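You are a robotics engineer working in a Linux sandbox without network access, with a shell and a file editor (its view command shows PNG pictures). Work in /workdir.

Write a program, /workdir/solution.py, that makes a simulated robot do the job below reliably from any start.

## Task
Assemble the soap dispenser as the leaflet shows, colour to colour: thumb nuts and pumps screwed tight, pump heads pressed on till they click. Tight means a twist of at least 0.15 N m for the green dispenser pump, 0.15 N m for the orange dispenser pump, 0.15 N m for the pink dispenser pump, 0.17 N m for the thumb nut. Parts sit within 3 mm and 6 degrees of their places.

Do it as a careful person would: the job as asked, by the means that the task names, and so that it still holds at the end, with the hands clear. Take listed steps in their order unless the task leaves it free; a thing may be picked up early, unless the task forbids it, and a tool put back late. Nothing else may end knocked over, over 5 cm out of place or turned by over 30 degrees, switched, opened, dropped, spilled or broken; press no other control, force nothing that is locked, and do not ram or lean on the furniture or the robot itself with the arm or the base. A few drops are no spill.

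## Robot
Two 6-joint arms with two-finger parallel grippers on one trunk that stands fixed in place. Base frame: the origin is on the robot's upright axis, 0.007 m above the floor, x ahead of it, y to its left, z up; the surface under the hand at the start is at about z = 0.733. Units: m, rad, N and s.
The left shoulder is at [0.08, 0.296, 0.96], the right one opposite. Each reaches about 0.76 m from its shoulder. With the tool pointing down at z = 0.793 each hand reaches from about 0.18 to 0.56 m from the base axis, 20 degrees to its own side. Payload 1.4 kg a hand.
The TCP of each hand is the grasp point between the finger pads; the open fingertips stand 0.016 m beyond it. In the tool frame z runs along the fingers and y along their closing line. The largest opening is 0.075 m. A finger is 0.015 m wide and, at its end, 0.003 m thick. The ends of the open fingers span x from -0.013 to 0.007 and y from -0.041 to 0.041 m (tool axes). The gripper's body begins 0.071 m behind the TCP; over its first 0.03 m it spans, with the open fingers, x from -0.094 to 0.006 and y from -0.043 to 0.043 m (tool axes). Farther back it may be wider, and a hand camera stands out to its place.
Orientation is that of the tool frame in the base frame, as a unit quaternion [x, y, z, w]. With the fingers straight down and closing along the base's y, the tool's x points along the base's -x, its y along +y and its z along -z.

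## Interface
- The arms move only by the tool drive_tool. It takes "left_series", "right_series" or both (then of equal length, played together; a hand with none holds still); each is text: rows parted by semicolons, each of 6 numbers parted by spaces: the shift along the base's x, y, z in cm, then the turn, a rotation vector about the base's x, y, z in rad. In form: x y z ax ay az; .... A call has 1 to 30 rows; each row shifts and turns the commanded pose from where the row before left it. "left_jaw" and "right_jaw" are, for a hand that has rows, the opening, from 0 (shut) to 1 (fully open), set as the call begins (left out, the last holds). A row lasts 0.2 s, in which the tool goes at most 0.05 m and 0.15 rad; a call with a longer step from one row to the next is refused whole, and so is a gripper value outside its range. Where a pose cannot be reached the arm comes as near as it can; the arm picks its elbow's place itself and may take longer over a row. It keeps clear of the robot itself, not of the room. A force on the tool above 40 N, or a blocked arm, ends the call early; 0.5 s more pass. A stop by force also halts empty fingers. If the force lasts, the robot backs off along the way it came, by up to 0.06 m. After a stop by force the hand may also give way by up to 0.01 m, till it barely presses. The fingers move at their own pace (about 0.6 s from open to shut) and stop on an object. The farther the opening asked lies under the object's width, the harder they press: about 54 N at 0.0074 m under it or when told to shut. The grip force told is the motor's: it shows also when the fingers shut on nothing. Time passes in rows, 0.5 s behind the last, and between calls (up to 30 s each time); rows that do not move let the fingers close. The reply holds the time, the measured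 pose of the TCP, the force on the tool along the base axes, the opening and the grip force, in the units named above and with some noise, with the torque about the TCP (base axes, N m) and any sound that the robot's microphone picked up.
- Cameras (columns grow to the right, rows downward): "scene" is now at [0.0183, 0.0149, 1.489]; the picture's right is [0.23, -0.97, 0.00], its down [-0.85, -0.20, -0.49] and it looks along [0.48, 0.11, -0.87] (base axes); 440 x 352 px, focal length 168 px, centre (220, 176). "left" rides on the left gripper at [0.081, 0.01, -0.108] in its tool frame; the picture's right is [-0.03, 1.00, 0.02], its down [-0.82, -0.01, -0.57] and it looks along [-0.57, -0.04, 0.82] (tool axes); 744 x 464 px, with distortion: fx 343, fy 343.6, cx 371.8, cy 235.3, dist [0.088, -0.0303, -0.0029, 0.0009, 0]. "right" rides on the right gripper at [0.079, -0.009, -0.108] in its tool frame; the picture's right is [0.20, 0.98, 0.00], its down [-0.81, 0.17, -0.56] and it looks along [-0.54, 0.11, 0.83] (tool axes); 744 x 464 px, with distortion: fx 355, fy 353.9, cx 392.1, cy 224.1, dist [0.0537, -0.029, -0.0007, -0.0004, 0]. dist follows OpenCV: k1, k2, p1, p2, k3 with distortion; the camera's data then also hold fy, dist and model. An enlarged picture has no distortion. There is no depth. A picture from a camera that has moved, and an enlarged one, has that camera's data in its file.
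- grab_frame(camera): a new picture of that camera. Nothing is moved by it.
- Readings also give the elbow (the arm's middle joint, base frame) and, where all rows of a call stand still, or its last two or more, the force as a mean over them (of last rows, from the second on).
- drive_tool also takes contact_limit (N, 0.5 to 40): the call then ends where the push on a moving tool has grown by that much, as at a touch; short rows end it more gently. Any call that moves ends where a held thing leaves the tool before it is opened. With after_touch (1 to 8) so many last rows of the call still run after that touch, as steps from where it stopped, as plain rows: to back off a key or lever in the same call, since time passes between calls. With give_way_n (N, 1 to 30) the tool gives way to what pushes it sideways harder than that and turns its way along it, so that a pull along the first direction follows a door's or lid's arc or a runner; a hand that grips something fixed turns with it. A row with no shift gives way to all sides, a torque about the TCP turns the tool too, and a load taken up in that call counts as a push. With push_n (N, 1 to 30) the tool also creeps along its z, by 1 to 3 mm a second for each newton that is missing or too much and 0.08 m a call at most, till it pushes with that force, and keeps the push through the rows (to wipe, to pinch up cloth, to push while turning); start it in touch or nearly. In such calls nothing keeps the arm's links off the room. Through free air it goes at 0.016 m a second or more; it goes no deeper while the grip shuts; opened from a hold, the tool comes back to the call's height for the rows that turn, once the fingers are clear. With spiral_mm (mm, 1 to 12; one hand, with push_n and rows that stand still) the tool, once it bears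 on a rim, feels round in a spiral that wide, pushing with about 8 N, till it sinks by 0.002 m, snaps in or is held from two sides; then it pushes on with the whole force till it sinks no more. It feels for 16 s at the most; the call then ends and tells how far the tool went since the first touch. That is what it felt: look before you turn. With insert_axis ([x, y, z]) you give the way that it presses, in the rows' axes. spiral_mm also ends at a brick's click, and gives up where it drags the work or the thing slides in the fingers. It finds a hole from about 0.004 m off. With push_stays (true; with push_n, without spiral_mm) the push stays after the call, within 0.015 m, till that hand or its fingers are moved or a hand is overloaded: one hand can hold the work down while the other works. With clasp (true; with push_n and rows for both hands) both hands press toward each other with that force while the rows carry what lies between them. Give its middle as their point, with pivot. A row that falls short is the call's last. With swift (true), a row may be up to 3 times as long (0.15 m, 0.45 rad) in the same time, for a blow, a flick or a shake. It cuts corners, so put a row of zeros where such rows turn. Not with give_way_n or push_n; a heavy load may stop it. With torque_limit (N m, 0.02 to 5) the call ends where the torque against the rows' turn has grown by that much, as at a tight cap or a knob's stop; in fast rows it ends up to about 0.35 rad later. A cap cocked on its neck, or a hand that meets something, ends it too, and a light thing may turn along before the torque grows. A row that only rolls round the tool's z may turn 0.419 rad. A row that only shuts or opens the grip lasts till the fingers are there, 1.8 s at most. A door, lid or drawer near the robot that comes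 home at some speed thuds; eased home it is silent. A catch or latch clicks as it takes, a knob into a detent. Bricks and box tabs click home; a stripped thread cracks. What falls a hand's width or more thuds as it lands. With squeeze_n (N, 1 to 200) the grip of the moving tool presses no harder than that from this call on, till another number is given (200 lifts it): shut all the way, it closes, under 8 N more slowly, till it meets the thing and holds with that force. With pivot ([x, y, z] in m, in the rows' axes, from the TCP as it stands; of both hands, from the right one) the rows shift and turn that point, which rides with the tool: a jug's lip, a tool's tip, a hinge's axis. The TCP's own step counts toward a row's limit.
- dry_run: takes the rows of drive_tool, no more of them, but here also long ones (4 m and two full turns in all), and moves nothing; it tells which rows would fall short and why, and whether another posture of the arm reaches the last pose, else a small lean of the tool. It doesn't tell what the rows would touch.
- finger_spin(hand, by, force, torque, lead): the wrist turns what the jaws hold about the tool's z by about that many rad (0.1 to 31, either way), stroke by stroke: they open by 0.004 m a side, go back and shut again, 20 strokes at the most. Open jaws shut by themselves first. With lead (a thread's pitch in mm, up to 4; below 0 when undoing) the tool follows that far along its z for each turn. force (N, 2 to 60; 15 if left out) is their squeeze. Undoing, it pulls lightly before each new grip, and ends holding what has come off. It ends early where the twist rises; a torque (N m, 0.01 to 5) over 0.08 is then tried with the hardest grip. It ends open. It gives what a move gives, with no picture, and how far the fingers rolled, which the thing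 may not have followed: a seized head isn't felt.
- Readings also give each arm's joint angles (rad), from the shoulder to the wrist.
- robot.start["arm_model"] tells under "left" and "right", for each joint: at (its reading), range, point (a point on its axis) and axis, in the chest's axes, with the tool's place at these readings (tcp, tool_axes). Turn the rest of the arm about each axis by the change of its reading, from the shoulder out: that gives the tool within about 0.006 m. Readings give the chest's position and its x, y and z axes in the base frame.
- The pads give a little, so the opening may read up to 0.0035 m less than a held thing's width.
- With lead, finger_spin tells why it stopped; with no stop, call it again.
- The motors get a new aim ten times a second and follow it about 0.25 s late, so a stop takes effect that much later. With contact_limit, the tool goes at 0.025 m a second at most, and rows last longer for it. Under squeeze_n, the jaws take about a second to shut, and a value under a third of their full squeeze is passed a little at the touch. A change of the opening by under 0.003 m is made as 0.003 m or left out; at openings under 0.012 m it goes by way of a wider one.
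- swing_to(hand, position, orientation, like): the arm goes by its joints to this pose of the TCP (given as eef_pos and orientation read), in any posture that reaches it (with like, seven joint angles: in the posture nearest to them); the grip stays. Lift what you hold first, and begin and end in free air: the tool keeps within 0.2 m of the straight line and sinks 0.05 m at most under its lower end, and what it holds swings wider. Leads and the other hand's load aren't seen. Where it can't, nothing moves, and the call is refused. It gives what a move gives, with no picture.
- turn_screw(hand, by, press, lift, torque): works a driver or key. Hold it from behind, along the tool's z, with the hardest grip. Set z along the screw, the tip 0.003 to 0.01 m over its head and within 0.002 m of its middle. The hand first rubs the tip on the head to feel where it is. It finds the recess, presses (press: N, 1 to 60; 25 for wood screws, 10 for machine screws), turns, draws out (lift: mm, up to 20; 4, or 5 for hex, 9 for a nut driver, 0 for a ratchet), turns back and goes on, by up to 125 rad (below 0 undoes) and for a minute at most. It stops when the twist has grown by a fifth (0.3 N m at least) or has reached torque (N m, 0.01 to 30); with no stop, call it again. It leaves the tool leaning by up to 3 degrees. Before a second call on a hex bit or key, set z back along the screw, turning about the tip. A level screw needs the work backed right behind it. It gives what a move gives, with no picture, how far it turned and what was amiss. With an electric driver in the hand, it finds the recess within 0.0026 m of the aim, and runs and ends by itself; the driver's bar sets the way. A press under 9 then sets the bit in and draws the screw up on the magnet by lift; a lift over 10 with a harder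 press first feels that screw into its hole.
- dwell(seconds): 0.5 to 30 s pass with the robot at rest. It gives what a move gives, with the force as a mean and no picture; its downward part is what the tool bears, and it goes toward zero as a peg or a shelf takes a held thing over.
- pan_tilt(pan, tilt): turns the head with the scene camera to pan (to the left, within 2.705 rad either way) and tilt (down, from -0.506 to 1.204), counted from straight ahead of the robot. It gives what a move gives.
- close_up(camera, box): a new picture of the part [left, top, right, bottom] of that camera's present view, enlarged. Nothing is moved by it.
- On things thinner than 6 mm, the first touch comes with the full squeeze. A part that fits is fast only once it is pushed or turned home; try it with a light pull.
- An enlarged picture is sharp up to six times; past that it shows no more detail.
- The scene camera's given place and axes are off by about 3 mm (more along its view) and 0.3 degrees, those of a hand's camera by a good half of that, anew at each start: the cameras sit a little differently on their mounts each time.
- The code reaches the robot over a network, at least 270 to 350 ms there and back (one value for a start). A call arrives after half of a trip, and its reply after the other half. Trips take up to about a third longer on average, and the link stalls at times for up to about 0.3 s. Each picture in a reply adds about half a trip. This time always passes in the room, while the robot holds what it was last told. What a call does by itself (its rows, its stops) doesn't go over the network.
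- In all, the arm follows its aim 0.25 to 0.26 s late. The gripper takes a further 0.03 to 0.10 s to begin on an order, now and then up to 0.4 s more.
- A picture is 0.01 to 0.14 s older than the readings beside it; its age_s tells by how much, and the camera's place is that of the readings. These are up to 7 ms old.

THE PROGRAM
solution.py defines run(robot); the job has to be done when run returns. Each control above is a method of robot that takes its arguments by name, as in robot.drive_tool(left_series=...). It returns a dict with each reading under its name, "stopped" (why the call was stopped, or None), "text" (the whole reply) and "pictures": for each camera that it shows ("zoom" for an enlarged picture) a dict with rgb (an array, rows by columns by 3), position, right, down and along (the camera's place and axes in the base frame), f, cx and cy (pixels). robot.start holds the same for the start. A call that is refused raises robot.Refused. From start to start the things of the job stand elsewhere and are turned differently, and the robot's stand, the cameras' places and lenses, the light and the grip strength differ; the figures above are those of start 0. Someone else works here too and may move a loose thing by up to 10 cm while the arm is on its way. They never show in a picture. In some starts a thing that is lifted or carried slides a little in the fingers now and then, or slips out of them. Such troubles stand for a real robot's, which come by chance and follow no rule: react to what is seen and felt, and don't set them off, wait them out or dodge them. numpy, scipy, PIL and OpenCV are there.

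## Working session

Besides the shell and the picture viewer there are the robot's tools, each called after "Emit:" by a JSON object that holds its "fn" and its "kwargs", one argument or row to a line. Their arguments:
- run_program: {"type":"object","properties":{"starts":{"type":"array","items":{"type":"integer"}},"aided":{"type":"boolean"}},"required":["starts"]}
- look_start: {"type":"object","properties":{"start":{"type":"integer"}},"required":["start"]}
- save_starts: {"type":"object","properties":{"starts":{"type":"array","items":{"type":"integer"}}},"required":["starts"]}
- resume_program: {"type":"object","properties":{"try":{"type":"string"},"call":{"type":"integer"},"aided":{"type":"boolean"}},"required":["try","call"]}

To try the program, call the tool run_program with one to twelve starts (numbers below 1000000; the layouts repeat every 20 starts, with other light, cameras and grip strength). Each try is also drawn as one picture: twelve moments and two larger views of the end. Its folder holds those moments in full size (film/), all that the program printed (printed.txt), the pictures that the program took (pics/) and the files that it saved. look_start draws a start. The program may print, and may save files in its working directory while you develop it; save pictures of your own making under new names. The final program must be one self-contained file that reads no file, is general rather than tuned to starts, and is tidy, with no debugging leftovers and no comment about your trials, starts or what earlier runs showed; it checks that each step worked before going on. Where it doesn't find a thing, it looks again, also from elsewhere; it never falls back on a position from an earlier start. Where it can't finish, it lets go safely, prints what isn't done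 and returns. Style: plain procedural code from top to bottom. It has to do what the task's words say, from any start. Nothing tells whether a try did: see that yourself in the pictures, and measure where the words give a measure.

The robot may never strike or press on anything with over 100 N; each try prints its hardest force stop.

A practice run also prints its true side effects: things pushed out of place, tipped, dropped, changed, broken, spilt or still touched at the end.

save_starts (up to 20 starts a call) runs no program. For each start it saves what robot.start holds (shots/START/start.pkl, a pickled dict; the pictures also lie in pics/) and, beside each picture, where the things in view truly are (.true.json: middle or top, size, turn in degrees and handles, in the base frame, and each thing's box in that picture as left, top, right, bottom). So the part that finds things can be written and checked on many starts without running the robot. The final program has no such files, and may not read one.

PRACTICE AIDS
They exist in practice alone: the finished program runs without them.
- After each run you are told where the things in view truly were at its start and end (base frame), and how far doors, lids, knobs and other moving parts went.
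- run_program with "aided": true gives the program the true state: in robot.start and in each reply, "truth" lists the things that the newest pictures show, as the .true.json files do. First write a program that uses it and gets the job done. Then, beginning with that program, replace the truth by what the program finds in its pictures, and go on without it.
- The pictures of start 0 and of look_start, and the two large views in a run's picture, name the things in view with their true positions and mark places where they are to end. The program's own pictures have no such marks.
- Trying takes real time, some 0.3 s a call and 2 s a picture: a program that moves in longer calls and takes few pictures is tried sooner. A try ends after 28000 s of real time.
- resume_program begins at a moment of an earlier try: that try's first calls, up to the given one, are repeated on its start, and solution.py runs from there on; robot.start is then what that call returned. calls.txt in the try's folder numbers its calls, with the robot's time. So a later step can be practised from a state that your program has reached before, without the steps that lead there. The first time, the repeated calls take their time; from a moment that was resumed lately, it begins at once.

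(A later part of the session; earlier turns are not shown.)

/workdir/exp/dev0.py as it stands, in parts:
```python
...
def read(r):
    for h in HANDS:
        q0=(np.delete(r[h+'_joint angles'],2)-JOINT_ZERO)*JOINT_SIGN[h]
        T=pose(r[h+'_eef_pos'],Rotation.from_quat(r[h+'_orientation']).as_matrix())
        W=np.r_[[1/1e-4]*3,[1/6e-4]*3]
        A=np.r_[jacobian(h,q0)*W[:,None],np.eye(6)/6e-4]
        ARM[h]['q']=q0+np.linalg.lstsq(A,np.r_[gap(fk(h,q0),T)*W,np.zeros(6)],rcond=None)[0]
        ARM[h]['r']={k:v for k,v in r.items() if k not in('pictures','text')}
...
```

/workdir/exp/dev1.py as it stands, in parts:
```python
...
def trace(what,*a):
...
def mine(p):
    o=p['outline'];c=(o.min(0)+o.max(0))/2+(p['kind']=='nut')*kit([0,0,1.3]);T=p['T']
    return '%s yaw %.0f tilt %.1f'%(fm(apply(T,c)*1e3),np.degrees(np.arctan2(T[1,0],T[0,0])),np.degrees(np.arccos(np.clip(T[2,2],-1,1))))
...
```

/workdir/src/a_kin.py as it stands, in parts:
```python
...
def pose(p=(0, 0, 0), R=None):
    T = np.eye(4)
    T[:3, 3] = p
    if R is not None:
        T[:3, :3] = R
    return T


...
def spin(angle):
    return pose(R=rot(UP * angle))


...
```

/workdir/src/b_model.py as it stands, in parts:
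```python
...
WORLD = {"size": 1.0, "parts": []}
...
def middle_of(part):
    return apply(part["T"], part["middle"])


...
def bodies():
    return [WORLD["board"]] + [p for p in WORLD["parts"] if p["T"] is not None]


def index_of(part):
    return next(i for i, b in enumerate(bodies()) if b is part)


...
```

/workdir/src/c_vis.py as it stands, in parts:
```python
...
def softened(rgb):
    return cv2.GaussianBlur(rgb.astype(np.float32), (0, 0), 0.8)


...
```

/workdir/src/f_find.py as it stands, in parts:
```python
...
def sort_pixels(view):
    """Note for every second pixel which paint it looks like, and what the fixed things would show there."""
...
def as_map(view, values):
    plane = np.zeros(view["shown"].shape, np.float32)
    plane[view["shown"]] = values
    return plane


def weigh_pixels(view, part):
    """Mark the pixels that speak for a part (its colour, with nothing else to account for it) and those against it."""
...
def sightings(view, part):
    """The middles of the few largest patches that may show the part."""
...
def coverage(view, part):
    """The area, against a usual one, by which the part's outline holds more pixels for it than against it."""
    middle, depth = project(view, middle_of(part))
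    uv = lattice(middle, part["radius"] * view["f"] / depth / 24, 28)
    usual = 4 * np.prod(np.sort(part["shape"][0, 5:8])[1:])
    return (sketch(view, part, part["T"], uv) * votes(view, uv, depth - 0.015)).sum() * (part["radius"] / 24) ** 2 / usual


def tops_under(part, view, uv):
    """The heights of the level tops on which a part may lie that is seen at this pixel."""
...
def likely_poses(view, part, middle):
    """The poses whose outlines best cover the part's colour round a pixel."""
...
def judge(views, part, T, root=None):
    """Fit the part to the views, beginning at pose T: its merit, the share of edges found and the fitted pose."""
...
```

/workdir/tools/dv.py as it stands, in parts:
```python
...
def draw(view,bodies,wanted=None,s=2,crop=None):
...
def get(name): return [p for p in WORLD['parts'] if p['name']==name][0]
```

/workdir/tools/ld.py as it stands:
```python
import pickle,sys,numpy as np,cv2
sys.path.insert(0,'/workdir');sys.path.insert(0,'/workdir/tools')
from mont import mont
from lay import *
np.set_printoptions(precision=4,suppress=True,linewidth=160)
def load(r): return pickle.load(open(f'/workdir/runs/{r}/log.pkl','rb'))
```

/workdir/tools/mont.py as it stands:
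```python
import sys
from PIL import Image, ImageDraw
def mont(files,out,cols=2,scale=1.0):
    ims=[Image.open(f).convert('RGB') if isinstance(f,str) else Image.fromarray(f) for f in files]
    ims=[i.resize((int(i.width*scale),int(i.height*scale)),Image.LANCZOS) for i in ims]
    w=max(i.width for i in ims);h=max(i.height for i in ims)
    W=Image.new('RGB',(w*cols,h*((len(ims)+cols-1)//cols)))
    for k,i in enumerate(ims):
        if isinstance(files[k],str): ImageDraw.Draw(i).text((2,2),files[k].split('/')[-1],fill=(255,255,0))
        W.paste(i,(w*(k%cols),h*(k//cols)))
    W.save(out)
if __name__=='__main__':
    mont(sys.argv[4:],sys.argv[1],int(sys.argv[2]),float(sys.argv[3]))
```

```bash
cd /workdir && for s in 21 22 24; do echo "== $s"; grep -v "locate \|settle" runs/017_start$s/trace.txt | cut -c1-230; done
```

```text
== 21
9 3/9 recognised green bottle (10) 1.44 0.76 [-221.6 46.3 47.9] yaw 45 tilt 0.0 | 1.18 0.71 [-218.9 53. 36. ] yaw 44 tilt 0.0 TRUE [-219.9 46.6 47.6] yaw -135 tilt 0
9 3/10 recognised orange bottle (4) 1.27 0.70 [ -9.8 -175.2 48. ] yaw 138 tilt 0.0 | 0.99 0.67 [ -3.8 -172.6 36. ] yaw 138 tilt 0.0 TRUE [ -10.8 -175.7 47.6] yaw -42 tilt 0
9 3/10 recognised pink bottle (8) 1.60 0.79 [-343.5 -104.2 10.1] yaw -97 tilt 90.0 | 1.54 0.82 [-344. -106.1 16. ] yaw -116 tilt 90.4 TRUE [-343.1 -102.6 9.9] yaw -9 tilt 90
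9 3/11 recognised green bottle (11) 1.44 0.76 [-221.6 46.3 47.9] yaw 45 tilt 0.0 | 1.18 0.71 [-218.9 53. 36. ] yaw 44 tilt 0.0 TRUE [-219.9 46.6 47.6] yaw -135 tilt 0
9 3/12 recognised orange bottle (5) 1.27 0.70 [ -9.8 -175.2 48. ] yaw 138 tilt 0.0 | 0.99 0.67 [ -3.8 -172.6 36. ] yaw 138 tilt 0.0 TRUE [ -10.8 -175.7 47.6] yaw -42 tilt 0
9 3/13 recognised pink bottle (9) 1.60 0.79 [-343.5 -104.3 10.1] yaw -97 tilt 90.0 | 1.54 0.82 [-344. -106.1 16. ] yaw -116 tilt 90.4 TRUE [-343.1 -102.6 9.9] yaw -9 tilt 90
9 3/13 recognised bar (14) 1.27 0.50 [ 7.5 -79.8 15. ] yaw 9 tilt 0.0 | 1.08 0.36 [ 11.6 -76.5 3.8] yaw 9 tilt 0.0 TRUE [ 7. -80. 15.9] yaw -171 tilt 0
9 3/14 recognised green pump (15) 1.45 0.86 [212.1 -52.6 47. ] yaw -0 tilt 0.0 | 1.34 0.81 [241.6 -38.7 14.5] yaw 116 tilt 90.0 TRUE [210.7 -54.1 47.6] yaw -145 tilt 0
9 3/14 recognised orange pump (8) 1.44 0.86 [212.2 24.4 47. ] yaw 0 tilt 0.0 | 1.21 0.87 [241.6 42.1 14.5] yaw 121 tilt 90.0 TRUE [211.3 22.2 47.6] yaw -113 tilt 0
9 3/15 recognised pink pump (12) 1.47 0.74 [ 212.4 -129.4 47. ] yaw -0 tilt 0.0 | 1.19 0.55 [ 240.6 -120.3 14.5] yaw 110 tilt 90.0 TRUE [ 210.1 -130.5 47.6] yaw 161 tilt 0
9 3/15 recognised green head (10) 1.85 0.78 [ 84.2 -197.8 10.1] yaw 41 tilt 0.0 | 1.79 0.80 [ 91.7 -195.6 -1.9] yaw 41 tilt 0.0 TRUE [ 82.7 -198.4 9.9] yaw 41 tilt 0
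9 3/15 recognised orange head (8) 1.70 0.57 [ 3.8 64.6 10.1] yaw -88 tilt 0.0 | 1.48 0.57 [ 4.1 68.3 8.7] yaw -38 tilt 90.0 TRUE [ 3.9 64.4 9.9] yaw -90 tilt 0
9 3/16 recognised pink head (8) 2.40 0.89 [-147.5 -173.3 10.1] yaw 161 tilt 0.0 | 2.29 0.95 [-143.8 -170.9 -1.9] yaw 160 tilt 0.0 TRUE [-148.1 -171.9 9.9] yaw 160 tilt 0
9 3/16 recognised nut (4) 1.13 0.72 [ 244.9 -174.8 7.7] yaw 0 tilt 0.0 | 1.12 0.80 [-225.3 -30.4 7.7] yaw 0 tilt 0.0 TRUE [ 242.9 -175.9 7.9] yaw 149 tilt 0
9 3/16 recognised nut (2) 1.12 0.80 [-225.3 -30.4 7.7] yaw 0 tilt 0.0 | 0.95 0.65 [-225.3 -30.4 5.2] yaw 0 tilt 180.0 TRUE [-224.1 -29.  7.9] yaw 126 tilt 0
20 45/43 calibrated True -0.47 -0.9
31 72/64 calibrated True -0.73 -0.9
31 72/64 STATE cal
31 72/64 LOCATE green bottle True
31 72/64 LOCATE orange bottle True
31 72/64 LOCATE pink bottle False
37 84/76 recognised pink bottle (19) 1.13 0.53 [-343.7 -104.6 10.2] yaw -87 tilt 90.0 | 0.94 0.46 [-325.3 -104.9 11.5] yaw -1 tilt 93.6 TRUE [-343.1 -102.6 9.9] yaw -9 tilt 90
37 84/76 recognised pink bottle (1) 1.16 0.53 [-343.9 -104.6 10.8] yaw -21 tilt 89.1 TRUE [-343.1 -102.6 9.9] yaw -9 tilt 90
37 84/76 LOCATE bar False
41 94/87 recognised bar (7) 1.00 0.71 [ 7.2 -79.9 15.3] yaw 9 tilt 0.0 | 0.34 0.26 [ 11.9 -74.7 3.8] yaw 7 tilt 0.0 TRUE [ 7. -80. 15.9] yaw -171 tilt 0
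41 94/87 recognised bar (1) 1.01 0.71 [ 7.1 -79.9 15.4] yaw 9 tilt 0.1 TRUE [ 7. -80. 15.9] yaw -171 tilt 0
41 94/87 LOCATE green pump False
41 94/111 LOCATE orange pump True
41 94/111 LOCATE pink pump True
41 94/111 LOCATE green head False
41 94/126 LOCATE orange head True
45 124/147 recognised orange head (21) 1.63 0.59 [ 4. 64.8 10.1] yaw -89 tilt 0.0 | 1.14 0.32 [ 3.8 68.2 10. ] yaw 60 tilt 180.0 TRUE [ 3.9 64.4 9.9] yaw -90 tilt 0
45 124/147 recognised orange head (1) 1.64 0.60 [ 3.9 64.8 10.2] yaw -89 tilt 0.1 TRUE [ 3.9 64.4 9.9] yaw -90 tilt 0
45 124/147 LOCATE pink head False
50 134/159 recognised pink head (30) 2.43 0.92 [-147.9 -173.4 10.3] yaw 161 tilt 0.0 | 1.89 0.63 [-147.8 -173.6 9.8] yaw -21 tilt 180.0 TRUE [-148.1 -171.9 9.9] yaw 160 tilt 0
50 134/159 recognised pink head (1) 2.47 0.92 [-148. -173.5 10.5] yaw 161 tilt 0.7 TRUE [-148.1 -171.9 9.9] yaw 160 tilt 0
50 134/159 LOCATE nut False
50 134/177 LOCATE nut False
55 157/196 recognised nut (28) 1.02 0.61 [-225. -30.3 7.8] yaw -0 tilt 0.0 | 0.88 0.52 [-225.1 -30.3 5.4] yaw -0 tilt 180.0 TRUE [-224.1 -29.  7.9] yaw 126 tilt 0
55 157/196 recognised nut (1) 1.01 0.70 [-225.7 -29.2 7.4] yaw 0 tilt 8.1 TRUE [-224.1 -29.  7.9] yaw 126 tilt 0
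55 157/196 STATE seen
55 157/196 MB 185.04 55.52
== 22
11 8/14 recognised green bottle (10) 1.64 0.64 [-261.9 81.5 51.6] yaw 139 tilt 0.0 | 1.35 0.55 [-261.7 87.1 42.8] yaw 140 tilt 0.9 TRUE [-260.5 81.7 51.5] yaw 139 tilt 0
11 8/14 recognised orange bottle (2) 1.42 0.61 [-195.7 -50.5 51.6] yaw 131 tilt 0.0 TRUE [-194.6 -50.5 51.5] yaw 131 tilt 0
11 8/15 recognised pink bottle (4) 1.71 0.78 [-191. 22.8 51.6] yaw 24 tilt 0.0 | 0.22 0.35 [126.3 251.2 7. ] yaw -25 tilt 90.0 TRUE [-190. 22.7 51.5] yaw -156 tilt 0
11 8/16 recognised green bottle (11) 1.65 0.64 [-261.9 81.5 51.6] yaw 139 tilt 0.0 | 1.35 0.55 [-261.7 87.1 42.8] yaw 140 tilt 0.9 TRUE [-260.5 81.7 51.5] yaw 139 tilt 0
11 8/16 recognised orange bottle (3) 1.42 0.61 [-195.7 -50.5 51.6] yaw 131 tilt 0.0 TRUE [-194.6 -50.5 51.5] yaw 131 tilt 0
11 8/17 recognised pink bottle (5) 1.72 0.78 [-191. 22.8 51.6] yaw 24 tilt 0.0 | 0.22 0.35 [126.3 251.2 7. ] yaw -25 tilt 90.0 TRUE [-190. 22.7 51.5] yaw -156 tilt 0
11 8/17 recognised bar (3) 1.77 0.78 [ 0. -98. 16.2] yaw -0 tilt 0.0 | 1.38 0.68 [ 6.8 -93.4 4.1] yaw 0 tilt 0.0 TRUE [ 0.5 -97.8 16.2] yaw -180 tilt 0
11 8/17 recognised green pump (8) 1.58 0.86 [228.1 26.4 50.6] yaw -0 tilt 0.0 | 1.47 0.81 [256.4 48.8 15.6] yaw 128 tilt 90.0 TRUE [227.9 25.8 50.5] yaw -121 tilt 0
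11 8/18 recognised orange pump (8) 1.49 0.80 [ 228.4 -139.2 50.6] yaw -0 tilt 0.0 | 0.85 0.35 [ 245.3 -127.8 15.5] yaw 98 tilt 90.0 TRUE [ 227.3 -139.1 50.5] yaw -42 tilt 0
11 8/19 recognised pink pump (18) 1.64 0.87 [228.3 -56.3 50.5] yaw -0 tilt 0.0 | 1.28 0.70 [255.1 -39.7 15.6] yaw 122 tilt 90.0 TRUE [227.3 -57. 50.5] yaw -116 tilt 0
11 8/19 recognised green head (5) 1.77 0.79 [-272. -82.8 10.9] yaw -18 tilt 0.0 | 1.52 0.57 [-272.9 -83.5 10.9] yaw 157 tilt 180.0 TRUE [-270.7 -82.2 10.1] yaw -19 tilt 0
11 8/19 recognised orange head (5) 1.74 0.47 [ -77.5 -151.6 10.9] yaw 43 tilt 0.0 | 1.69 0.43 [ -76.3 -150.1 10.9] yaw -118 tilt 180.0 TRUE [ -75.7 -151.1 10.1] yaw 49 tilt 0
11 8/20 recognised pink head (20) 2.12 0.78 [ -46.1 -208.9 10.8] yaw 75 tilt 0.0 | 2.08 0.88 [ -42.1 -205.8 -2.1] yaw 75 tilt 0.0 TRUE [ -44.9 -208.5 10.1] yaw 75 tilt 0
11 8/20 recognised nut (12) 1.18 0.63 [ 113.4 -183.2 8.3] yaw -0 tilt 0.0 | 0.98 0.52 [ 113.3 -183.3 5.6] yaw -0 tilt 180.0 TRUE [ 113.8 -182.5 8.1] yaw -160 tilt 0
11 8/20 recognised nut (10) 0.88 0.73 [ -0.4 107.7 -0.6] yaw -0 tilt 90.0 | 0.86 0.66 [ -0.5 110.5 -0.6] yaw -179 tilt 90.0 TRUE [ -0. 111.6 -2. ] yaw 1 tilt 90
21 46/45 calibrated True 1.69 1.04
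34 79/74 calibrated True 1.63 1.04
34 79/74 STATE cal
34 79/74 LOCATE green bottle True
34 79/74 LOCATE orange bottle True
34 79/74 LOCATE pink bottle True
34 79/74 LOCATE bar True
34 79/74 LOCATE green pump False
40 95/87 recognised green pump (7) 1.23 0.80 [227.6 26.3 50.8] yaw 0 tilt 0.0 | 0.03 0.09 [238.8 33.4 15.5] yaw -122 tilt 90.0 TRUE [227.9 25.8 50.5] yaw -121 tilt 0
40 95/87 recognised green pump (1) 1.31 0.81 [227.6 26.4 51.6] yaw -0 tilt 1.1 TRUE [227.9 25.8 50.5] yaw -121 tilt 0
40 95/87 LOCATE orange pump True
40 95/87 LOCATE pink pump True
40 95/87 LOCATE green head True
49 118/104 recognised green head (16) 1.52 0.85 [-271.6 -82.5 10.9] yaw -19 tilt 0.0 | 0.94 0.40 [-270.9 -83.8 10.7] yaw 173 tilt 180.0 TRUE [-270.7 -82.2 10.1] yaw -19 tilt 0
49 118/104 recognised green head (1) 1.52 0.81 [-271.7 -82.5 11. ] yaw -19 tilt 0.4 TRUE [-270.7 -82.2 10.1] yaw -19 tilt 0
49 118/104 LOCATE orange head False
55 132/117 recognised orange head (31) 1.87 0.57 [ -77.1 -151.2 10.8] yaw 47 tilt 0.0 | 1.41 0.34 [ -76.6 -148.1 10.7] yaw -102 tilt 180.0 TRUE [ -75.7 -151.1 10.1] yaw 49 tilt 0
55 132/117 recognised orange head (1) 1.86 0.57 [ -77. -151.1 10.6] yaw 48 tilt 0.1 TRUE [ -75.7 -151.1 10.1] yaw 49 tilt 0
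55 132/117 LOCATE pink head False
59 139/127 recognised pink head (21) 2.37 0.96 [ -46. -209.1 11.1] yaw 74 tilt 0.0 | 1.52 0.54 [ -46.1 -208.9 10.7] yaw -104 tilt 180.0 TRUE [ -44.9 -208.5 10.1] yaw 75 tilt 0
59 139/128 recognised pink head (1) 2.41 0.94 [ -45.9 -209.2 11.4] yaw 74 tilt 1.2 TRUE [ -44.9 -208.5 10.1] yaw 75 tilt 0
59 139/128 LOCATE nut False
66 156/143 recognised nut (10) 1.05 0.68 [ 113.4 -182.9 8.3] yaw -0 tilt 0.0 | 0.92 0.60 [ 113.4 -182.9 5.6] yaw -0 tilt 180.0 TRUE [ 113.8 -182.5 8.1] yaw -160 tilt 0
66 156/143 recognised nut (1) 1.08 0.75 [ 113.1 -182.9 8.1] yaw -0 tilt 1.8 TRUE [ 113.8 -182.5 8.1] yaw -160 tilt 0
66 156/143 LOCATE nut False
71 171/157 recognised nut (54) 0.98 0.88 [ -0.5 109.4 -0.8] yaw 1 tilt 90.0 | 0.95 0.88 [ -0.3 112.1 -0.8] yaw -179 tilt 90.0 TRUE [ -0. 111.6 -2. ] yaw 1 tilt 90
71 171/157 recognised nut (1) 1.03 0.93 [ -0.1 109.4 -1.8] yaw 0 tilt 90.9 TRUE [ -0. 111.6 -2. ] yaw 1 tilt 90
71 171/157 STATE seen
71 171/157 MB 199.15 20.02
== 24
9 3/11 recognised green bottle (6) 1.60 0.86 [-247.9 -124.2 48.7] yaw 8 tilt 0.0 | 1.24 0.87 [-245.3 -119.6 36.6] yaw -172 tilt 0.0 TRUE [-247.5 -123.7 49. ] yaw 8 tilt 0
9 3/12 recognised orange bottle (1) -0.40 0.11 [211. -57.1 6.7] yaw -63 tilt 90.0 TRUE [-220.1 147.4 6. ] yaw 2 tilt 90
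9 3/13 recognised pink bottle (6) 1.69 0.74 [-150.7 -190.5 48.7] yaw 15 tilt 0.0 | 1.41 0.75 [-146.4 -186.9 36.5] yaw 14 tilt 0.0 TRUE [-150.4 -189.7 49. ] yaw -165 tilt 0
9 3/14 recognised green bottle (7) 1.60 0.86 [-247.9 -124.2 48.7] yaw 8 tilt 0.0 | 1.24 0.87 [-245.3 -119.6 36.6] yaw -172 tilt 0.0 TRUE [-247.5 -123.7 49. ] yaw 8 tilt 0
9 3/14 recognised orange bottle (1) -0.40 0.11 [211. -57.1 6.7] yaw -63 tilt 90.0 TRUE [-220.1 147.4 6. ] yaw 2 tilt 90
9 3/15 recognised pink bottle (7) 1.69 0.74 [-150.7 -190.5 48.7] yaw 15 tilt 0.0 | 1.41 0.75 [-146.4 -186.9 36.5] yaw 14 tilt 0.0 TRUE [-150.4 -189.7 49. ] yaw -165 tilt 0
9 3/15 recognised bar (9) 1.82 0.82 [-449. -99.9 4.4] yaw 134 tilt 90.0 | 1.82 0.82 [-449. -99.9 4.4] yaw -46 tilt 90.0 TRUE [ -0.2 -91.9 16. ] yaw -180 tilt 0
9 3/16 recognised green pump (11) 1.21 0.77 [ 215.4 -131.7 47.7] yaw 0 tilt 0.0 | 0.70 0.50 [ 248.5 -122.6 14.7] yaw 121 tilt 90.0 TRUE [ 214.1 -131. 48. ] yaw -58 tilt 0
9 3/16 recognised orange pump (8) 1.47 0.86 [215.6 -53.3 47.7] yaw -0 tilt 0.0 | 1.26 0.74 [245.9 -36.6 14.8] yaw 118 tilt 90.0 TRUE [214. -53.2 48. ] yaw 111 tilt 0
9 3/16 recognised pink pump (9) 1.58 0.84 [215.8 25.1 47.7] yaw -0 tilt 0.0 | 1.16 0.62 [246.2 45.8 14.7] yaw 124 tilt 90.0 TRUE [214. 24.5 48. ] yaw -21 tilt 0
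9 3/17 recognised green head (10) 1.79 0.80 [ -38.7 -183.8 10.2] yaw -80 tilt 0.0 | 1.76 0.74 [ -32.5 -180.5 -2. ] yaw -78 tilt 0.0 TRUE [ -38.5 -183.2 10. ] yaw -81 tilt 0
9 3/17 recognised orange head (8) 1.53 0.44 [-185.8 -88.9 10.2] yaw -19 tilt 0.0 | 1.31 0.34 [-186. -89.8 10.3] yaw 163 tilt 180.0 TRUE [-185.4 -88.7 10. ] yaw -20 tilt 0
9 3/18 recognised pink head (10) 2.38 0.90 [-243.6 -55.2 10.3] yaw -162 tilt 0.0 | 2.02 0.70 [-242.5 -55.8 10.2] yaw 7 tilt 180.0 TRUE [-242.8 -55.2 10. ] yaw -162 tilt 0
9 3/18 recognised nut (8) 1.21 0.79 [ -93.9 -176.5 7.8] yaw -0 tilt 0.0 | 0.96 0.73 [ 151.3 -187.7 7.8] yaw -0 tilt 0.0 TRUE [ -92.9 -175.8 8. ] yaw 126 tilt 0
9 3/19 recognised nut (4) 0.96 0.73 [ 151.3 -187.7 7.8] yaw -0 tilt 0.0 | 0.85 0.84 [ 162. -183.6 -4.4] yaw -0 tilt 0.0 TRUE [ 153. -185.8 8. ] yaw -81 tilt 0
21 43/46 calibrated True 0.26 -0.02
32 71/66 calibrated True 0.16 -0.02
32 71/66 STATE cal
32 71/66 LOCATE green bottle True
32 71/66 LOCATE orange bottle False
43 81/77 recognised green bottle (7) 1.58 0.79 [-247.9 -124.1 48.7] yaw 8 tilt 0.0 | 1.24 0.82 [-245.3 -119.6 36.5] yaw 8 tilt 0.0 TRUE [-247.5 -123.7 49. ] yaw 8 tilt 0
43 81/78 recognised orange bottle (6) 1.66 0.85 [-220.3 147.2 6.6] yaw -178 tilt 90.0 | 1.61 0.88 [-221.4 143.3 11.6] yaw -179 tilt 91.0 TRUE [-220.1 147.4 6. ] yaw 2 tilt 90
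43 81/78 recognised pink bottle (6) 1.67 0.74 [-150.8 -190.5 48.7] yaw 15 tilt 0.0 | 1.36 0.77 [-146.5 -187. 36.5] yaw 14 tilt 0.0 TRUE [-150.4 -189.7 49. ] yaw -165 tilt 0
43 81/78 recognised bar (10) 1.80 0.84 [ -0.1 -92.6 15.3] yaw 0 tilt 0.0 | 1.73 0.77 [-450.7 -98.2 4.4] yaw -46 tilt 90.0 TRUE [ -0.2 -91.9 16. ] yaw -180 tilt 0
43 81/79 recognised green pump (6) 1.21 0.78 [ 215.3 -131.6 47.7] yaw 0 tilt 0.0 | 1.11 0.72 [ 245.8 -117.1 14.7] yaw 111 tilt 90.0 TRUE [ 214.1 -131. 48. ] yaw -58 tilt 0
43 81/79 recognised orange pump (7) 1.47 0.86 [215.5 -53.3 47.7] yaw 0 tilt 0.0 | 0.91 0.38 [238.8 -37.3 14.7] yaw 124 tilt 90.0 TRUE [214. -53.2 48. ] yaw 111 tilt 0
43 81/79 recognised pink pump (6) 1.58 0.87 [215.7 25. 47.7] yaw -0 tilt 0.0 | 1.25 0.71 [243.6 43.7 14.7] yaw 123 tilt 90.0 TRUE [214. 24.5 48. ] yaw -21 tilt 0
43 81/81 recognised green head (11) 1.84 0.80 [ -38.7 -183.6 10.3] yaw -80 tilt 0.0 | 1.80 0.74 [ -32.5 -180.4 -2. ] yaw -79 tilt 0.0 TRUE [ -38.5 -183.2 10. ] yaw -81 tilt 0
43 81/82 recognised orange head (11) 1.52 0.43 [-185.7 -89.1 10.2] yaw -19 tilt 0.0 | 1.38 0.32 [-185.7 -89.8 10.2] yaw 166 tilt 180.0 TRUE [-185.4 -88.7 10. ] yaw -20 tilt 0
43 81/82 recognised pink head (11) 2.34 0.88 [-243.7 -55.3 10.3] yaw -163 tilt 0.0 | 1.96 0.65 [-242.6 -55.9 10.2] yaw 7 tilt 180.0 TRUE [-242.8 -55.2 10. ] yaw -162 tilt 0
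43 81/82 recognised nut (10) 1.18 0.79 [ -93.5 -176.4 7.8] yaw -0 tilt 0.0 | 0.91 0.53 [ -93.5 -176.4 5.3] yaw -0 tilt 180.0 TRUE [ -92.9 -175.8 8. ] yaw 126 tilt 0
43 81/83 recognised nut (10) 0.96 0.61 [ 151.6 -186.9 7.8] yaw -0 tilt 0.0 | 0.89 0.79 [ 162.1 -183.4 -4.4] yaw -0 tilt 0.0 TRUE [ 153. -185.8 8. ] yaw -81 tilt 0
47 97/96 recognised orange bottle (14) 1.52 0.72 [-220.1 147.7 6.7] yaw -178 tilt 90.0 | 1.14 0.53 [-219.7 137.3 7. ] yaw 2 tilt 89.9 TRUE [-220.1 147.4 6. ] yaw 2 tilt 90
47 97/97 recognised orange bottle (1) 1.55 0.71 [-219.9 147.6 6.7] yaw -178 tilt 90.1 TRUE [-220.1 147.4 6. ] yaw 2 tilt 90
47 97/97 LOCATE pink bottle True
47 97/97 LOCATE bar False
53 110/108 recognised bar (9) 1.03 0.79 [ -0.1 -92.7 15.6] yaw 0 tilt 0.0 | 0.42 0.27 [ 6.9 -91.4 3.9] yaw -180 tilt 0.0 TRUE [ -0.2 -91.9 16. ] yaw -180 tilt 0
53 110/109 recognised bar (1) 1.04 0.79 [ -0.1 -92.6 15.7] yaw 0 tilt 0.1 TRUE [ -0.2 -91.9 16. ] yaw -180 tilt 0
53 110/109 LOCATE green pump False
63 134/127 recognised green pump (7) 1.38 0.87 [ 215.1 -131.5 48.1] yaw 0 tilt 0.0 | 0.06 0.22 [ 224.6 -117.2 14.6] yaw -130 tilt 90.0 TRUE [ 214.1 -131. 48. ] yaw -58 tilt 0
63 134/127 recognised green pump (1) 1.42 0.87 [ 215.1 -131.5 48.4] yaw -0 tilt 0.6 TRUE [ 214.1 -131. 48. ] yaw -58 tilt 0
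63 134/127 LOCATE orange pump True
63 134/127 LOCATE pink pump True
63 134/127 LOCATE green head False
67 141/135 recognised green head (4) 1.32 0.81 [ 54.9 -148.5 10.3] yaw -89 tilt 0.0 | 0.65 0.38 [ 56.6 -145.4 10.2] yaw 55 tilt 180.0 TRUE [ 54. -148. 10.] yaw -89 tilt 0
67 141/135 recognised green head (1) 1.39 0.95 [ 54.8 -148.2 10.4] yaw -89 tilt 5.7 TRUE [ 54. -148. 10.] yaw -89 tilt 0
67 141/135 LOCATE orange head False
73 153/145 recognised orange head (17) 1.99 0.82 [-185.9 -89.1 10.4] yaw -20 tilt 0.0 | 1.43 0.39 [-184. -90. 10.] yaw 178 tilt 180.0 TRUE [-185.4 -88.7 10. ] yaw -20 tilt 0
73 153/145 recognised orange head (1) 2.00 0.81 [-186. -89.2 10.7] yaw -20 tilt 0.2 TRUE [-185.4 -88.7 10. ] yaw -20 tilt 0
73 153/145 LOCATE pink head True
82 175/160 recognised pink head (17) 2.15 0.79 [-243.5 -55.7 10.2] yaw -162 tilt 0.0 | 1.44 0.48 [-241.7 -55.8 10.2] yaw 2 tilt 180.0 TRUE [-242.8 -55.2 10. ] yaw -162 tilt 0
82 175/160 recognised pink head (1) 2.17 0.80 [-243.5 -55.6 10.4] yaw -162 tilt 1.2 TRUE [-242.8 -55.2 10. ] yaw -162 tilt 0
82 175/160 LOCATE nut False
90 195/174 recognised nut (8) 1.25 0.79 [ -93. -176.4 7.9] yaw -0 tilt 0.0 | 1.09 0.67 [ -93. -176.4 5.3] yaw -0 tilt 180.0 TRUE [ -92.9 -175.8 8. ] yaw 126 tilt 0
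90 195/174 recognised nut (1) 1.26 0.77 [ -93. -176.4 8. ] yaw -0 tilt 0.8 TRUE [ -92.9 -175.8 8. ] yaw 126 tilt 0
90 195/174 LOCATE nut False
94 203/182 recognised nut (12) 1.18 0.69 [ 153.9 -186.3 7.8] yaw 0 tilt 0.0 | 1.01 0.60 [ 153.8 -186.3 5.3] yaw 0 tilt 180.0 TRUE [ 153. -185.8 8. ] yaw -81 tilt 0
94 203/182 recognised nut (1) 1.21 0.76 [ 153.7 -186.2 7.8] yaw 0 tilt 2.7 TRUE [ 153. -185.8 8. ] yaw -81 tilt 0
94 203/182 STATE seen
94 203/182 MB 167.9 24.4
```

```bash
cd /workdir && cat > tools/sum17.py <<'E'
import sys,re,numpy as np
for s in sys.argv[1:]:
    print('==',s);last={}
    L=open(f'/workdir/runs/{s}/trace.txt').read().split('\n')
    for i,l in enumerate(L):
        if 'recognised' in l:
            v=re.findall(r'\[([^\]]*)\] yaw (\S+) tilt (\S+)',l)
            if len(v)<2 or 'TRUE' not in l: print(l[:150]);continue
            a,b=[np.array(x[0].split(),float) for x in (v[0],v[-1])]
            if np.linalg.norm(a-b)>3.5 or abs(float(v[0][2])-float(v[-1][2]))>7: print(l[:200])
        elif 'LOCATE' in l and 'False' in l and 'recog' not in L[i+1] and 'locate' not in L[i+1]: print('NOLOOK',l)
        elif 'SAID' in l and 'pictur' not in l or 'refused' in l: print(l[:200])
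E
python3 tools/sum17.py 017_start26 017_start28 017_start30 017_start34 017_start35 017_start37 017_start38 017_start39
```

```text
== 017_start26
10 8/19 recognised green bottle (10) 0.79 0.72 [-231.2 -170.7 37.8] yaw 45 tilt 0.0 | 0.46 0.41 [-242.8 -185. 23.3] yaw 163 tilt 90.0 TRUE [-231.6 -173. 50.4] yaw 45 tilt 0
10 8/24 recognised green bottle (11) 0.79 0.72 [-231.2 -170.8 37.8] yaw 45 tilt 0.1 | 0.46 0.41 [-242.8 -185. 23.3] yaw 163 tilt 90.0 TRUE [-231.6 -173. 50.4] yaw 45 tilt 0
10 8/35 recognised nut (4) 0.80 0.51 [ 9.7 -219.3 0.9] yaw -3 tilt 39.4 | 0.78 0.50 [ 9.7 -220.6 -4.6] yaw 0 tilt 0.0 TRUE [ 11.6 -220.4 -2. ] yaw -177 tilt 90
35 87/96 recognised green bottle (17) 0.34 0.17 [-236.1 -173.9 50.5] yaw 138 tilt 0.0 | 0.27 0.23 [-241.3 -183.8 50.4] yaw 42 tilt 0.0 TRUE [-231.6 -173. 50.4] yaw 45 tilt 0
44 94/107 recognised green bottle (11) 0.78 0.72 [-231.2 -170.8 37.9] yaw 45 tilt 0.1 | 0.45 0.41 [-243.1 -185.7 23.3] yaw 167 tilt 90.0 TRUE [-231.6 -173. 50.4] yaw 45 tilt 0
44 94/119 recognised nut (5) 0.91 0.56 [ 10.5 -219.5 1. ] yaw -8 tilt 40.4 | 0.84 0.63 [ 10.9 -217.3 -1.1] yaw -5 tilt 139.0 TRUE [ 11.6 -220.4 -2. ] yaw -177 tilt 90
51 116/135 recognised green bottle (5) 0.69 0.66 [-230.2 -178.9 42.3] yaw 45 tilt 1.3 | 0.64 0.51 [-229.9 -182.4 37.9] yaw 42 tilt 0.0 TRUE [-231.6 -173. 50.4] yaw 45 tilt 0
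59 129/146 recognised green bottle (9) 0.40 0.22 [-223.4 -143.4 23.2] yaw -58 tilt 90.0 | 0.36 0.27 [-221.5 -138.9 23.3] yaw 14 tilt 90.0 TRUE [-231.6 -173. 50.4] yaw 45 tilt 0
61 134/150 recognised green bottle (0) 
63 137/152 recognised green bottle (0) 
65 140/164 recognised green bottle (2) 0.31 0.91 [-108.6 -303. 15.2] yaw -109 tilt 94.9 | 0.25 0.80 [-122.3 -288.3 16.8] yaw -111 tilt 85.6 TRUE [-231.6 -173. 50.4] yaw 45 tilt 0
68 148/186 recognised green bottle (11) 0.88 0.79 [-256.7 -186.6 23.3] yaw -33 tilt 90.0 | 0.74 0.70 [-233.4 -171.6 50.4] yaw 33 tilt 0.0 TRUE [-231.6 -173. 50.4] yaw 45 tilt 0
108 247/266 recognised nut (14) 0.78 0.41 [ 11.9 -221.7 -4.6] yaw -0 tilt 0.0 | 0.75 0.52 [ 11.8 -219.9 0.4] yaw 2 tilt 33.6 TRUE [ 11.6 -220.4 -2. ] yaw -177 tilt 90
108 247/266 recognised nut (1) 0.83 0.48 [ 12. -222.1 -4.4] yaw -0 tilt 4.6 TRUE [ 11.6 -220.4 -2. ] yaw -177 tilt 90
== 017_start28
9 6/15 recognised orange pump (14) 1.63 0.90 [247.9 47. 15.1] yaw 128 tilt 90.0 | 1.54 0.81 [220.8 25.5 48.9] yaw 0 tilt 0.0 TRUE [219.7 24. 49.6] yaw 44 tilt 0
== 017_start30
9 7/18 recognised orange head (0) 
9 7/19 recognised nut (4) 0.52 0.62 [151.3 29.3 5.1] yaw 0 tilt 180.0 | 0.44 0.62 [147.1 25.2 11.3] yaw -80 tilt 90.0 TRUE [152.8 29.6 7.9] yaw 120 tilt 0
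69 153/153 recognised green pump (6) 1.35 0.69 [231.7 40.8 14.3] yaw 127 tilt 90.0 | 1.33 0.86 [208.8 24.1 46.2] yaw -0 tilt 0.0 TRUE [207.1 24.3 47.4] yaw -111 tilt 0
69 153/157 recognised orange head (0) 
69 153/161 recognised nut (8) 0.54 0.79 [152.5 29.2 5.1] yaw 0 tilt 180.0 | 0.41 0.62 [147.3 25.1 11.3] yaw -79 tilt 90.0 TRUE [152.8 29.6 7.9] yaw 120 tilt 0
74 172/171 recognised orange head (0) 
79 184/180 recognised orange head (0) 
82 193/186 recognised orange head (10) 0.77 0.27 [-231.9 -144.9 8.6] yaw -33 tilt 90.0 | 0.76 0.34 [-233.9 -145.  8.6] yaw 133 tilt 90.0 TRUE [-256.7 -137.1 9.9] yaw -68 tilt 0
107 240/228 recognised green pump (6) 1.33 0.69 [231.7 40.8 14.3] yaw 127 tilt 90.0 | 1.30 0.85 [208.8 24.1 46.2] yaw -0 tilt 0.0 TRUE [207.1 24.3 47.4] yaw -111 tilt 0
107 240/229 recognised orange head (0) 
107 240/231 recognised nut (8) 0.51 0.62 [151.9 29.2 5.1] yaw -0 tilt 180.0 | 0.43 0.74 [150.2 25.3 11.3] yaw 81 tilt 90.0 TRUE [152.8 29.6 7.9] yaw 120 tilt 0
112 257/240 recognised nut (4) 0.87 0.00 [-455.5 -134.9 -4.3] yaw -0 tilt 0.0 | 0.83 0.00 [-399.3 -205.2 -4.3] yaw -0 tilt 0.0 TRUE [ 113.8 -205.  1. ] yaw -130 tilt 38
122 284/259 recognised nut (2) 0.30 0.11 [-427.1 -199.9 -4.3] yaw -0 tilt 0.0 | 0.28 0.11 [-427.2 -200.2 -6.7] yaw 0 tilt 180.0 TRUE [ 113.8 -205.  1. ] yaw -130 tilt 38
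125 291/264 recognised nut (10) 0.39 0.59 [202.1 25.3 58.6] yaw -0 tilt 0.0 | 0.39 0.61 [202.2 25.3 56.1] yaw -0 tilt 180.0 TRUE [152.8 29.6 7.9] yaw 120 tilt 0
128 300/270 recognised nut (2) 1.03 0.14 [-390.2 -99.9 -4.3] yaw -0 tilt 0.0 | 0.90 0.11 [-389.7 -100.4 -6.7] yaw -0 tilt 180.0 TRUE [ 113.8 -205.  1. ] yaw -130 tilt 38
136 320/285 recognised nut (4) 0.28 0.05 [-452.5 -90.4 -4.3] yaw -0 tilt 0.0 | 0.26 0.10 [-451.9 -90.3 -6.7] yaw 0 tilt 180.0 TRUE [ 113.8 -205.  1. ] yaw -130 tilt 38
140 334/295 recognised nut (21) 0.51 0.36 [ -71.3 -129.6 11.3] yaw 119 tilt 90.0 | 0.39 0.24 [ -68.5 -133.6 11.3] yaw -30 tilt 90.0 TRUE [ 113.8 -205.  1. ] yaw -130 tilt 38
144 343/301 recognised nut (3) 0.36 0.63 [144.4 24.8 11.2] yaw -82 tilt 90.0 | 0.25 0.45 [149.6 28.3 11.4] yaw 99 tilt 90.0 TRUE [152.8 29.6 7.9] yaw 120 tilt 0
== 017_start34
9 6/21 recognised nut (10) 0.85 0.71 [50.1 98.7 -0.5] yaw 71 tilt 90.0 | 0.83 0.52 [44.2 93.2 7.6] yaw -0 tilt 0.0 TRUE [ 48.9 101.6 1. ] yaw -164 tilt 38
== 017_start35
== 017_start37
== 017_start38
8 4/10 recognised green bottle (10) 0.39 0.30 [-318. -47.4 6.1] yaw 164 tilt 90.0 | 0.36 0.37 [-313.2 -58.7 6.1] yaw -14 tilt 90.0 TRUE [-196.8 50. 45.7] yaw -38 tilt 0
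8 4/12 recognised green bottle (10) 0.39 0.30 [-318. -47.4 6.1] yaw 164 tilt 90.0 | 0.36 0.37 [-313.2 -58.7 6.1] yaw -14 tilt 90.0 TRUE [-196.8 50. 45.7] yaw -38 tilt 0
NOLOOK 35 68/75 LOCATE orange pump False
NOLOOK 55 121/132 LOCATE nut False
== 017_start39
9 8/28 recognised pink head (18) 1.87 0.78 [-128. -173.3 -1.9] yaw -136 tilt 0.0 | 1.80 0.75 [-130.4 -175.4 9.9] yaw -136 tilt 0.0 TRUE [-129.6 -175.6 9.9] yaw -136 tilt 0
9 8/29 recognised nut (13) 1.19 0.81 [ 129.4 -175.5 -4.2] yaw -0 tilt 0.0 | 1.17 0.68 [ 123.3 -177.7 7.6] yaw -0 tilt 0.0 TRUE [ 123.1 -176.8 6.9] yaw 29 tilt 0
9 8/30 recognised nut (9) 1.17 0.86 [ 83. -174.2 -4.3] yaw -0 tilt 0.0 | 1.07 0.56 [ 77.8 -176.5 7.6] yaw -0 tilt 0.0 TRUE [ 78.2 -176.2 6.9] yaw 55 tilt 0
```

```bash
cd /workdir && cat >> tools/dv.py <<'E'
def kept(run):
    out=[]
    with open(f'/workdir/runs/{run}/views.pkl','rb') as f:
        while True:
            try: w,V,W=pickle.load(f)
            except EOFError: return out
            for v in V: v['soft']=softened(v['rgb'])
            out.append((w,V,W))
CL=np.array([[0,0,255],[150,110,60],[90,50,20],[40,80,70],[0,0,0],[120,120,120],[200,220,255],[255,255,255],[0,255,0],[255,128,0],[255,100,200]],np.uint8)
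def classes(v):
    if 'looks' not in v: sort_pixels(v)
    im=CL[as_map(v,v['looks']).astype(int)];im[~v['shown']]=60;return im
def gam(im): return (255*(im/255.)**.7).astype(np.uint8)
def sv(f,im): cv2.imwrite(f,im[...,::-1])
E
cd tools && python3 -c "
from dv import *
K=kept('017_start26');print([k[0] for k in K])
w,V,W=K[0];WORLD.update(W);v=V[0];print(v['rgb'].shape)
a=gam(v['rgb'])[::2,::2];sv('/tmp/a.png',np.concatenate([a,classes(v)],1))
w,V,W=K[1];WORLD.update(W)
sv('/tmp/b.png',np.concatenate([np.concatenate([gam(v['rgb'])[::2,::2],classes(v)],1) for v in V]))
" && python3 mont.py /tmp/c.png 1 1 /tmp/a.png /tmp/b.png
```

```text
['overview', 'green bottle', 'green bottle', 'green bottle', 'green bottle', 'pink pump', 'green head', 'orange head', 'pink head', 'nut', 'nut']
(755, 1225, 3)
```

View /tmp/c.png

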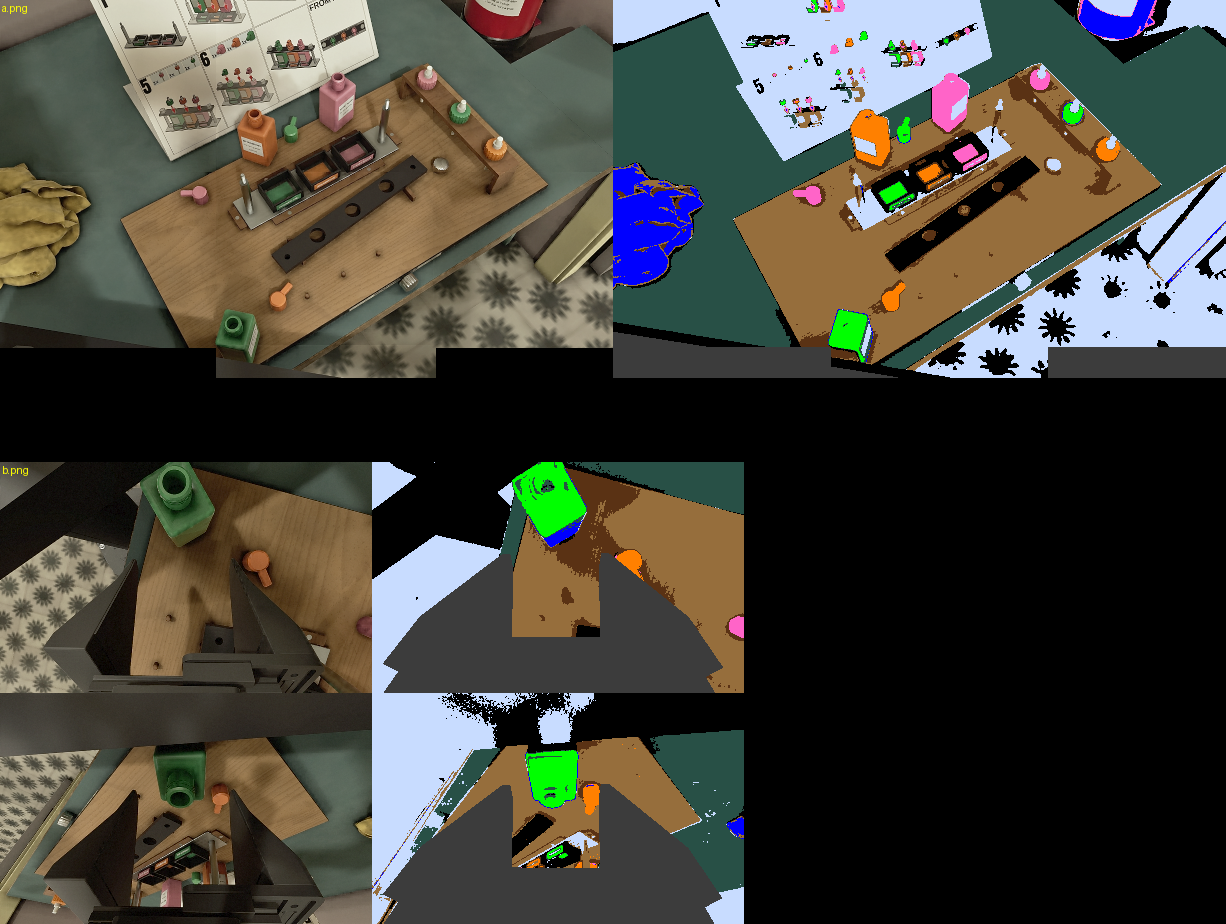

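```bash
cd /workdir/tools && python3 -c "
from dv import *
K=kept('017_start26')
for j in (0,1):
  w,V,W=K[j];WORLD.update(W);p=get('green bottle')
  T=pose([-.2316,-.173,0])@spin(np.radians(45))
  for v in V: weigh_pixels(v,p)
  print([coverage(v,dict(p,T=T)) for v in V]);r=judge(V,p,T);print(r[:2],mine(p),[coverage(v,p) for v in V])
  for v in V:
    for m in sightings(v,p): print(m,tops_under(p,v,m),[mine(dict(p,T=T)) for T in likely_poses(v,p,m)][:4])
  sv('/tmp/a%d.png'%j,np.concatenate([draw(v,bodies(),[index_of(p)],2 if j==0 else 1,(middle_of(p),400)) for v in V],1))
" && python3 mont.py /tmp/c.png 2 1 /tmp/a0.png /tmp/a1.png
```

```text
[np.float64(0.18397695021515645)]
(np.float64(0.9323088279895594), np.float64(0.6680161943319838)) [-232.1 -175.1 50.4] yaw 45 tilt 0.0 [np.float64(0.18240806209218782)]
[472.2362 663.869 ] [np.float64(-0.012647996681775181), np.float64(0.0)] ['[-248.9 -178.5 10.6] yaw -0 tilt 90.0', '[-228.7 -167.7 37.8] yaw 45 tilt 0.0', '[-249.5 -182.8 23.3] yaw -0 tilt 90.0', '[-249.8 -161.9 10.6] yaw 150 tilt 90.0']
[np.float64(0.44897389105881724), np.float64(-0.022312320724793434)]
(np.float64(0.5802144078533866), np.float64(0.47643979057591623)) [-231.8 -175. 50.3] yaw 45 tilt 0.0 [np.float64(0.4884447630199356), np.float64(-0.01085895712546272)]
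[356.598   72.9063] [np.float64(-0.012647996681775181), np.float64(0.0)] ['[-243.3 -180.5 37.8] yaw 30 tilt 0.0', '[-242.8 -179.5 50.4] yaw 30 tilt 0.0', '[-266.9 -193.8 23.3] yaw -15 tilt 90.0', '[-239.7 -179.6 37.8] yaw 60 tilt 0.0']
[364.5321 168.2732] [np.float64(0.0)] ['[-179.2 -125.6 19.5] yaw 135 tilt 90.0', '[-231.8 -173.9 50.4] yaw 135 tilt 0.0', '[-189.1 -119.9 23.3] yaw -165 tilt 90.0', '[-204.5 -152.4 23.3] yaw 165 tilt 90.0']
```

View /tmp/c.png

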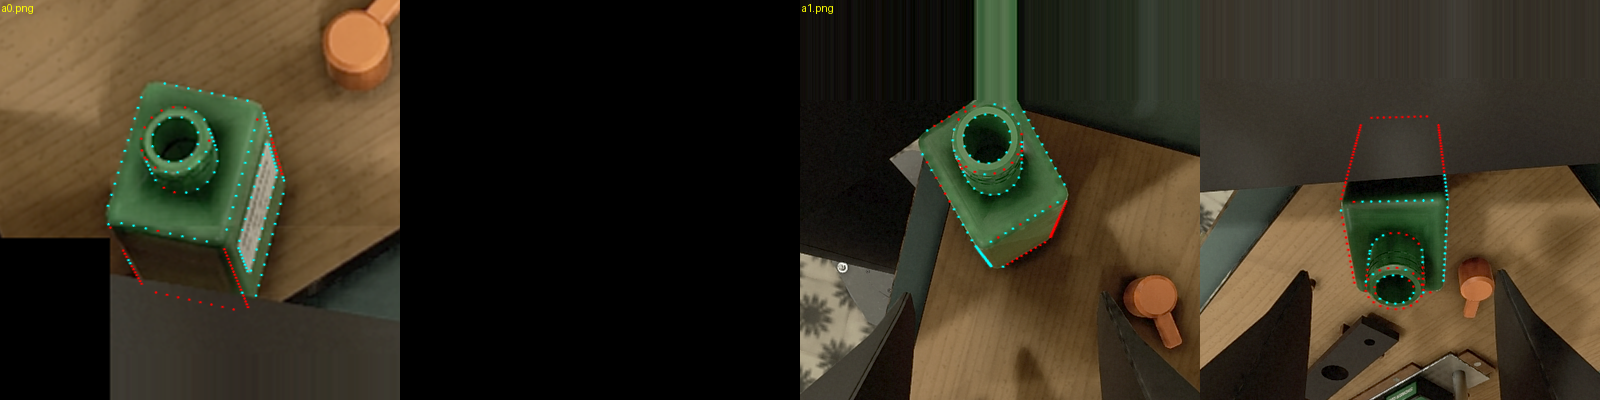

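```bash
cd /workdir/tools && python3 -c "
from dv import *
for r in (30,38,24):
  w,V,W=kept('017_start%d'%r)[0];WORLD.update(W);v=V[0]
  a=gam(v['rgb'])[::2,::2];sv('/tmp/a%d.png'%r,np.concatenate([a,classes(v)],1))
" && python3 mont.py /tmp/c.png 1 1 /tmp/a30.png /tmp/a38.png /tmp/a24.png
```

```text
(no output)
```

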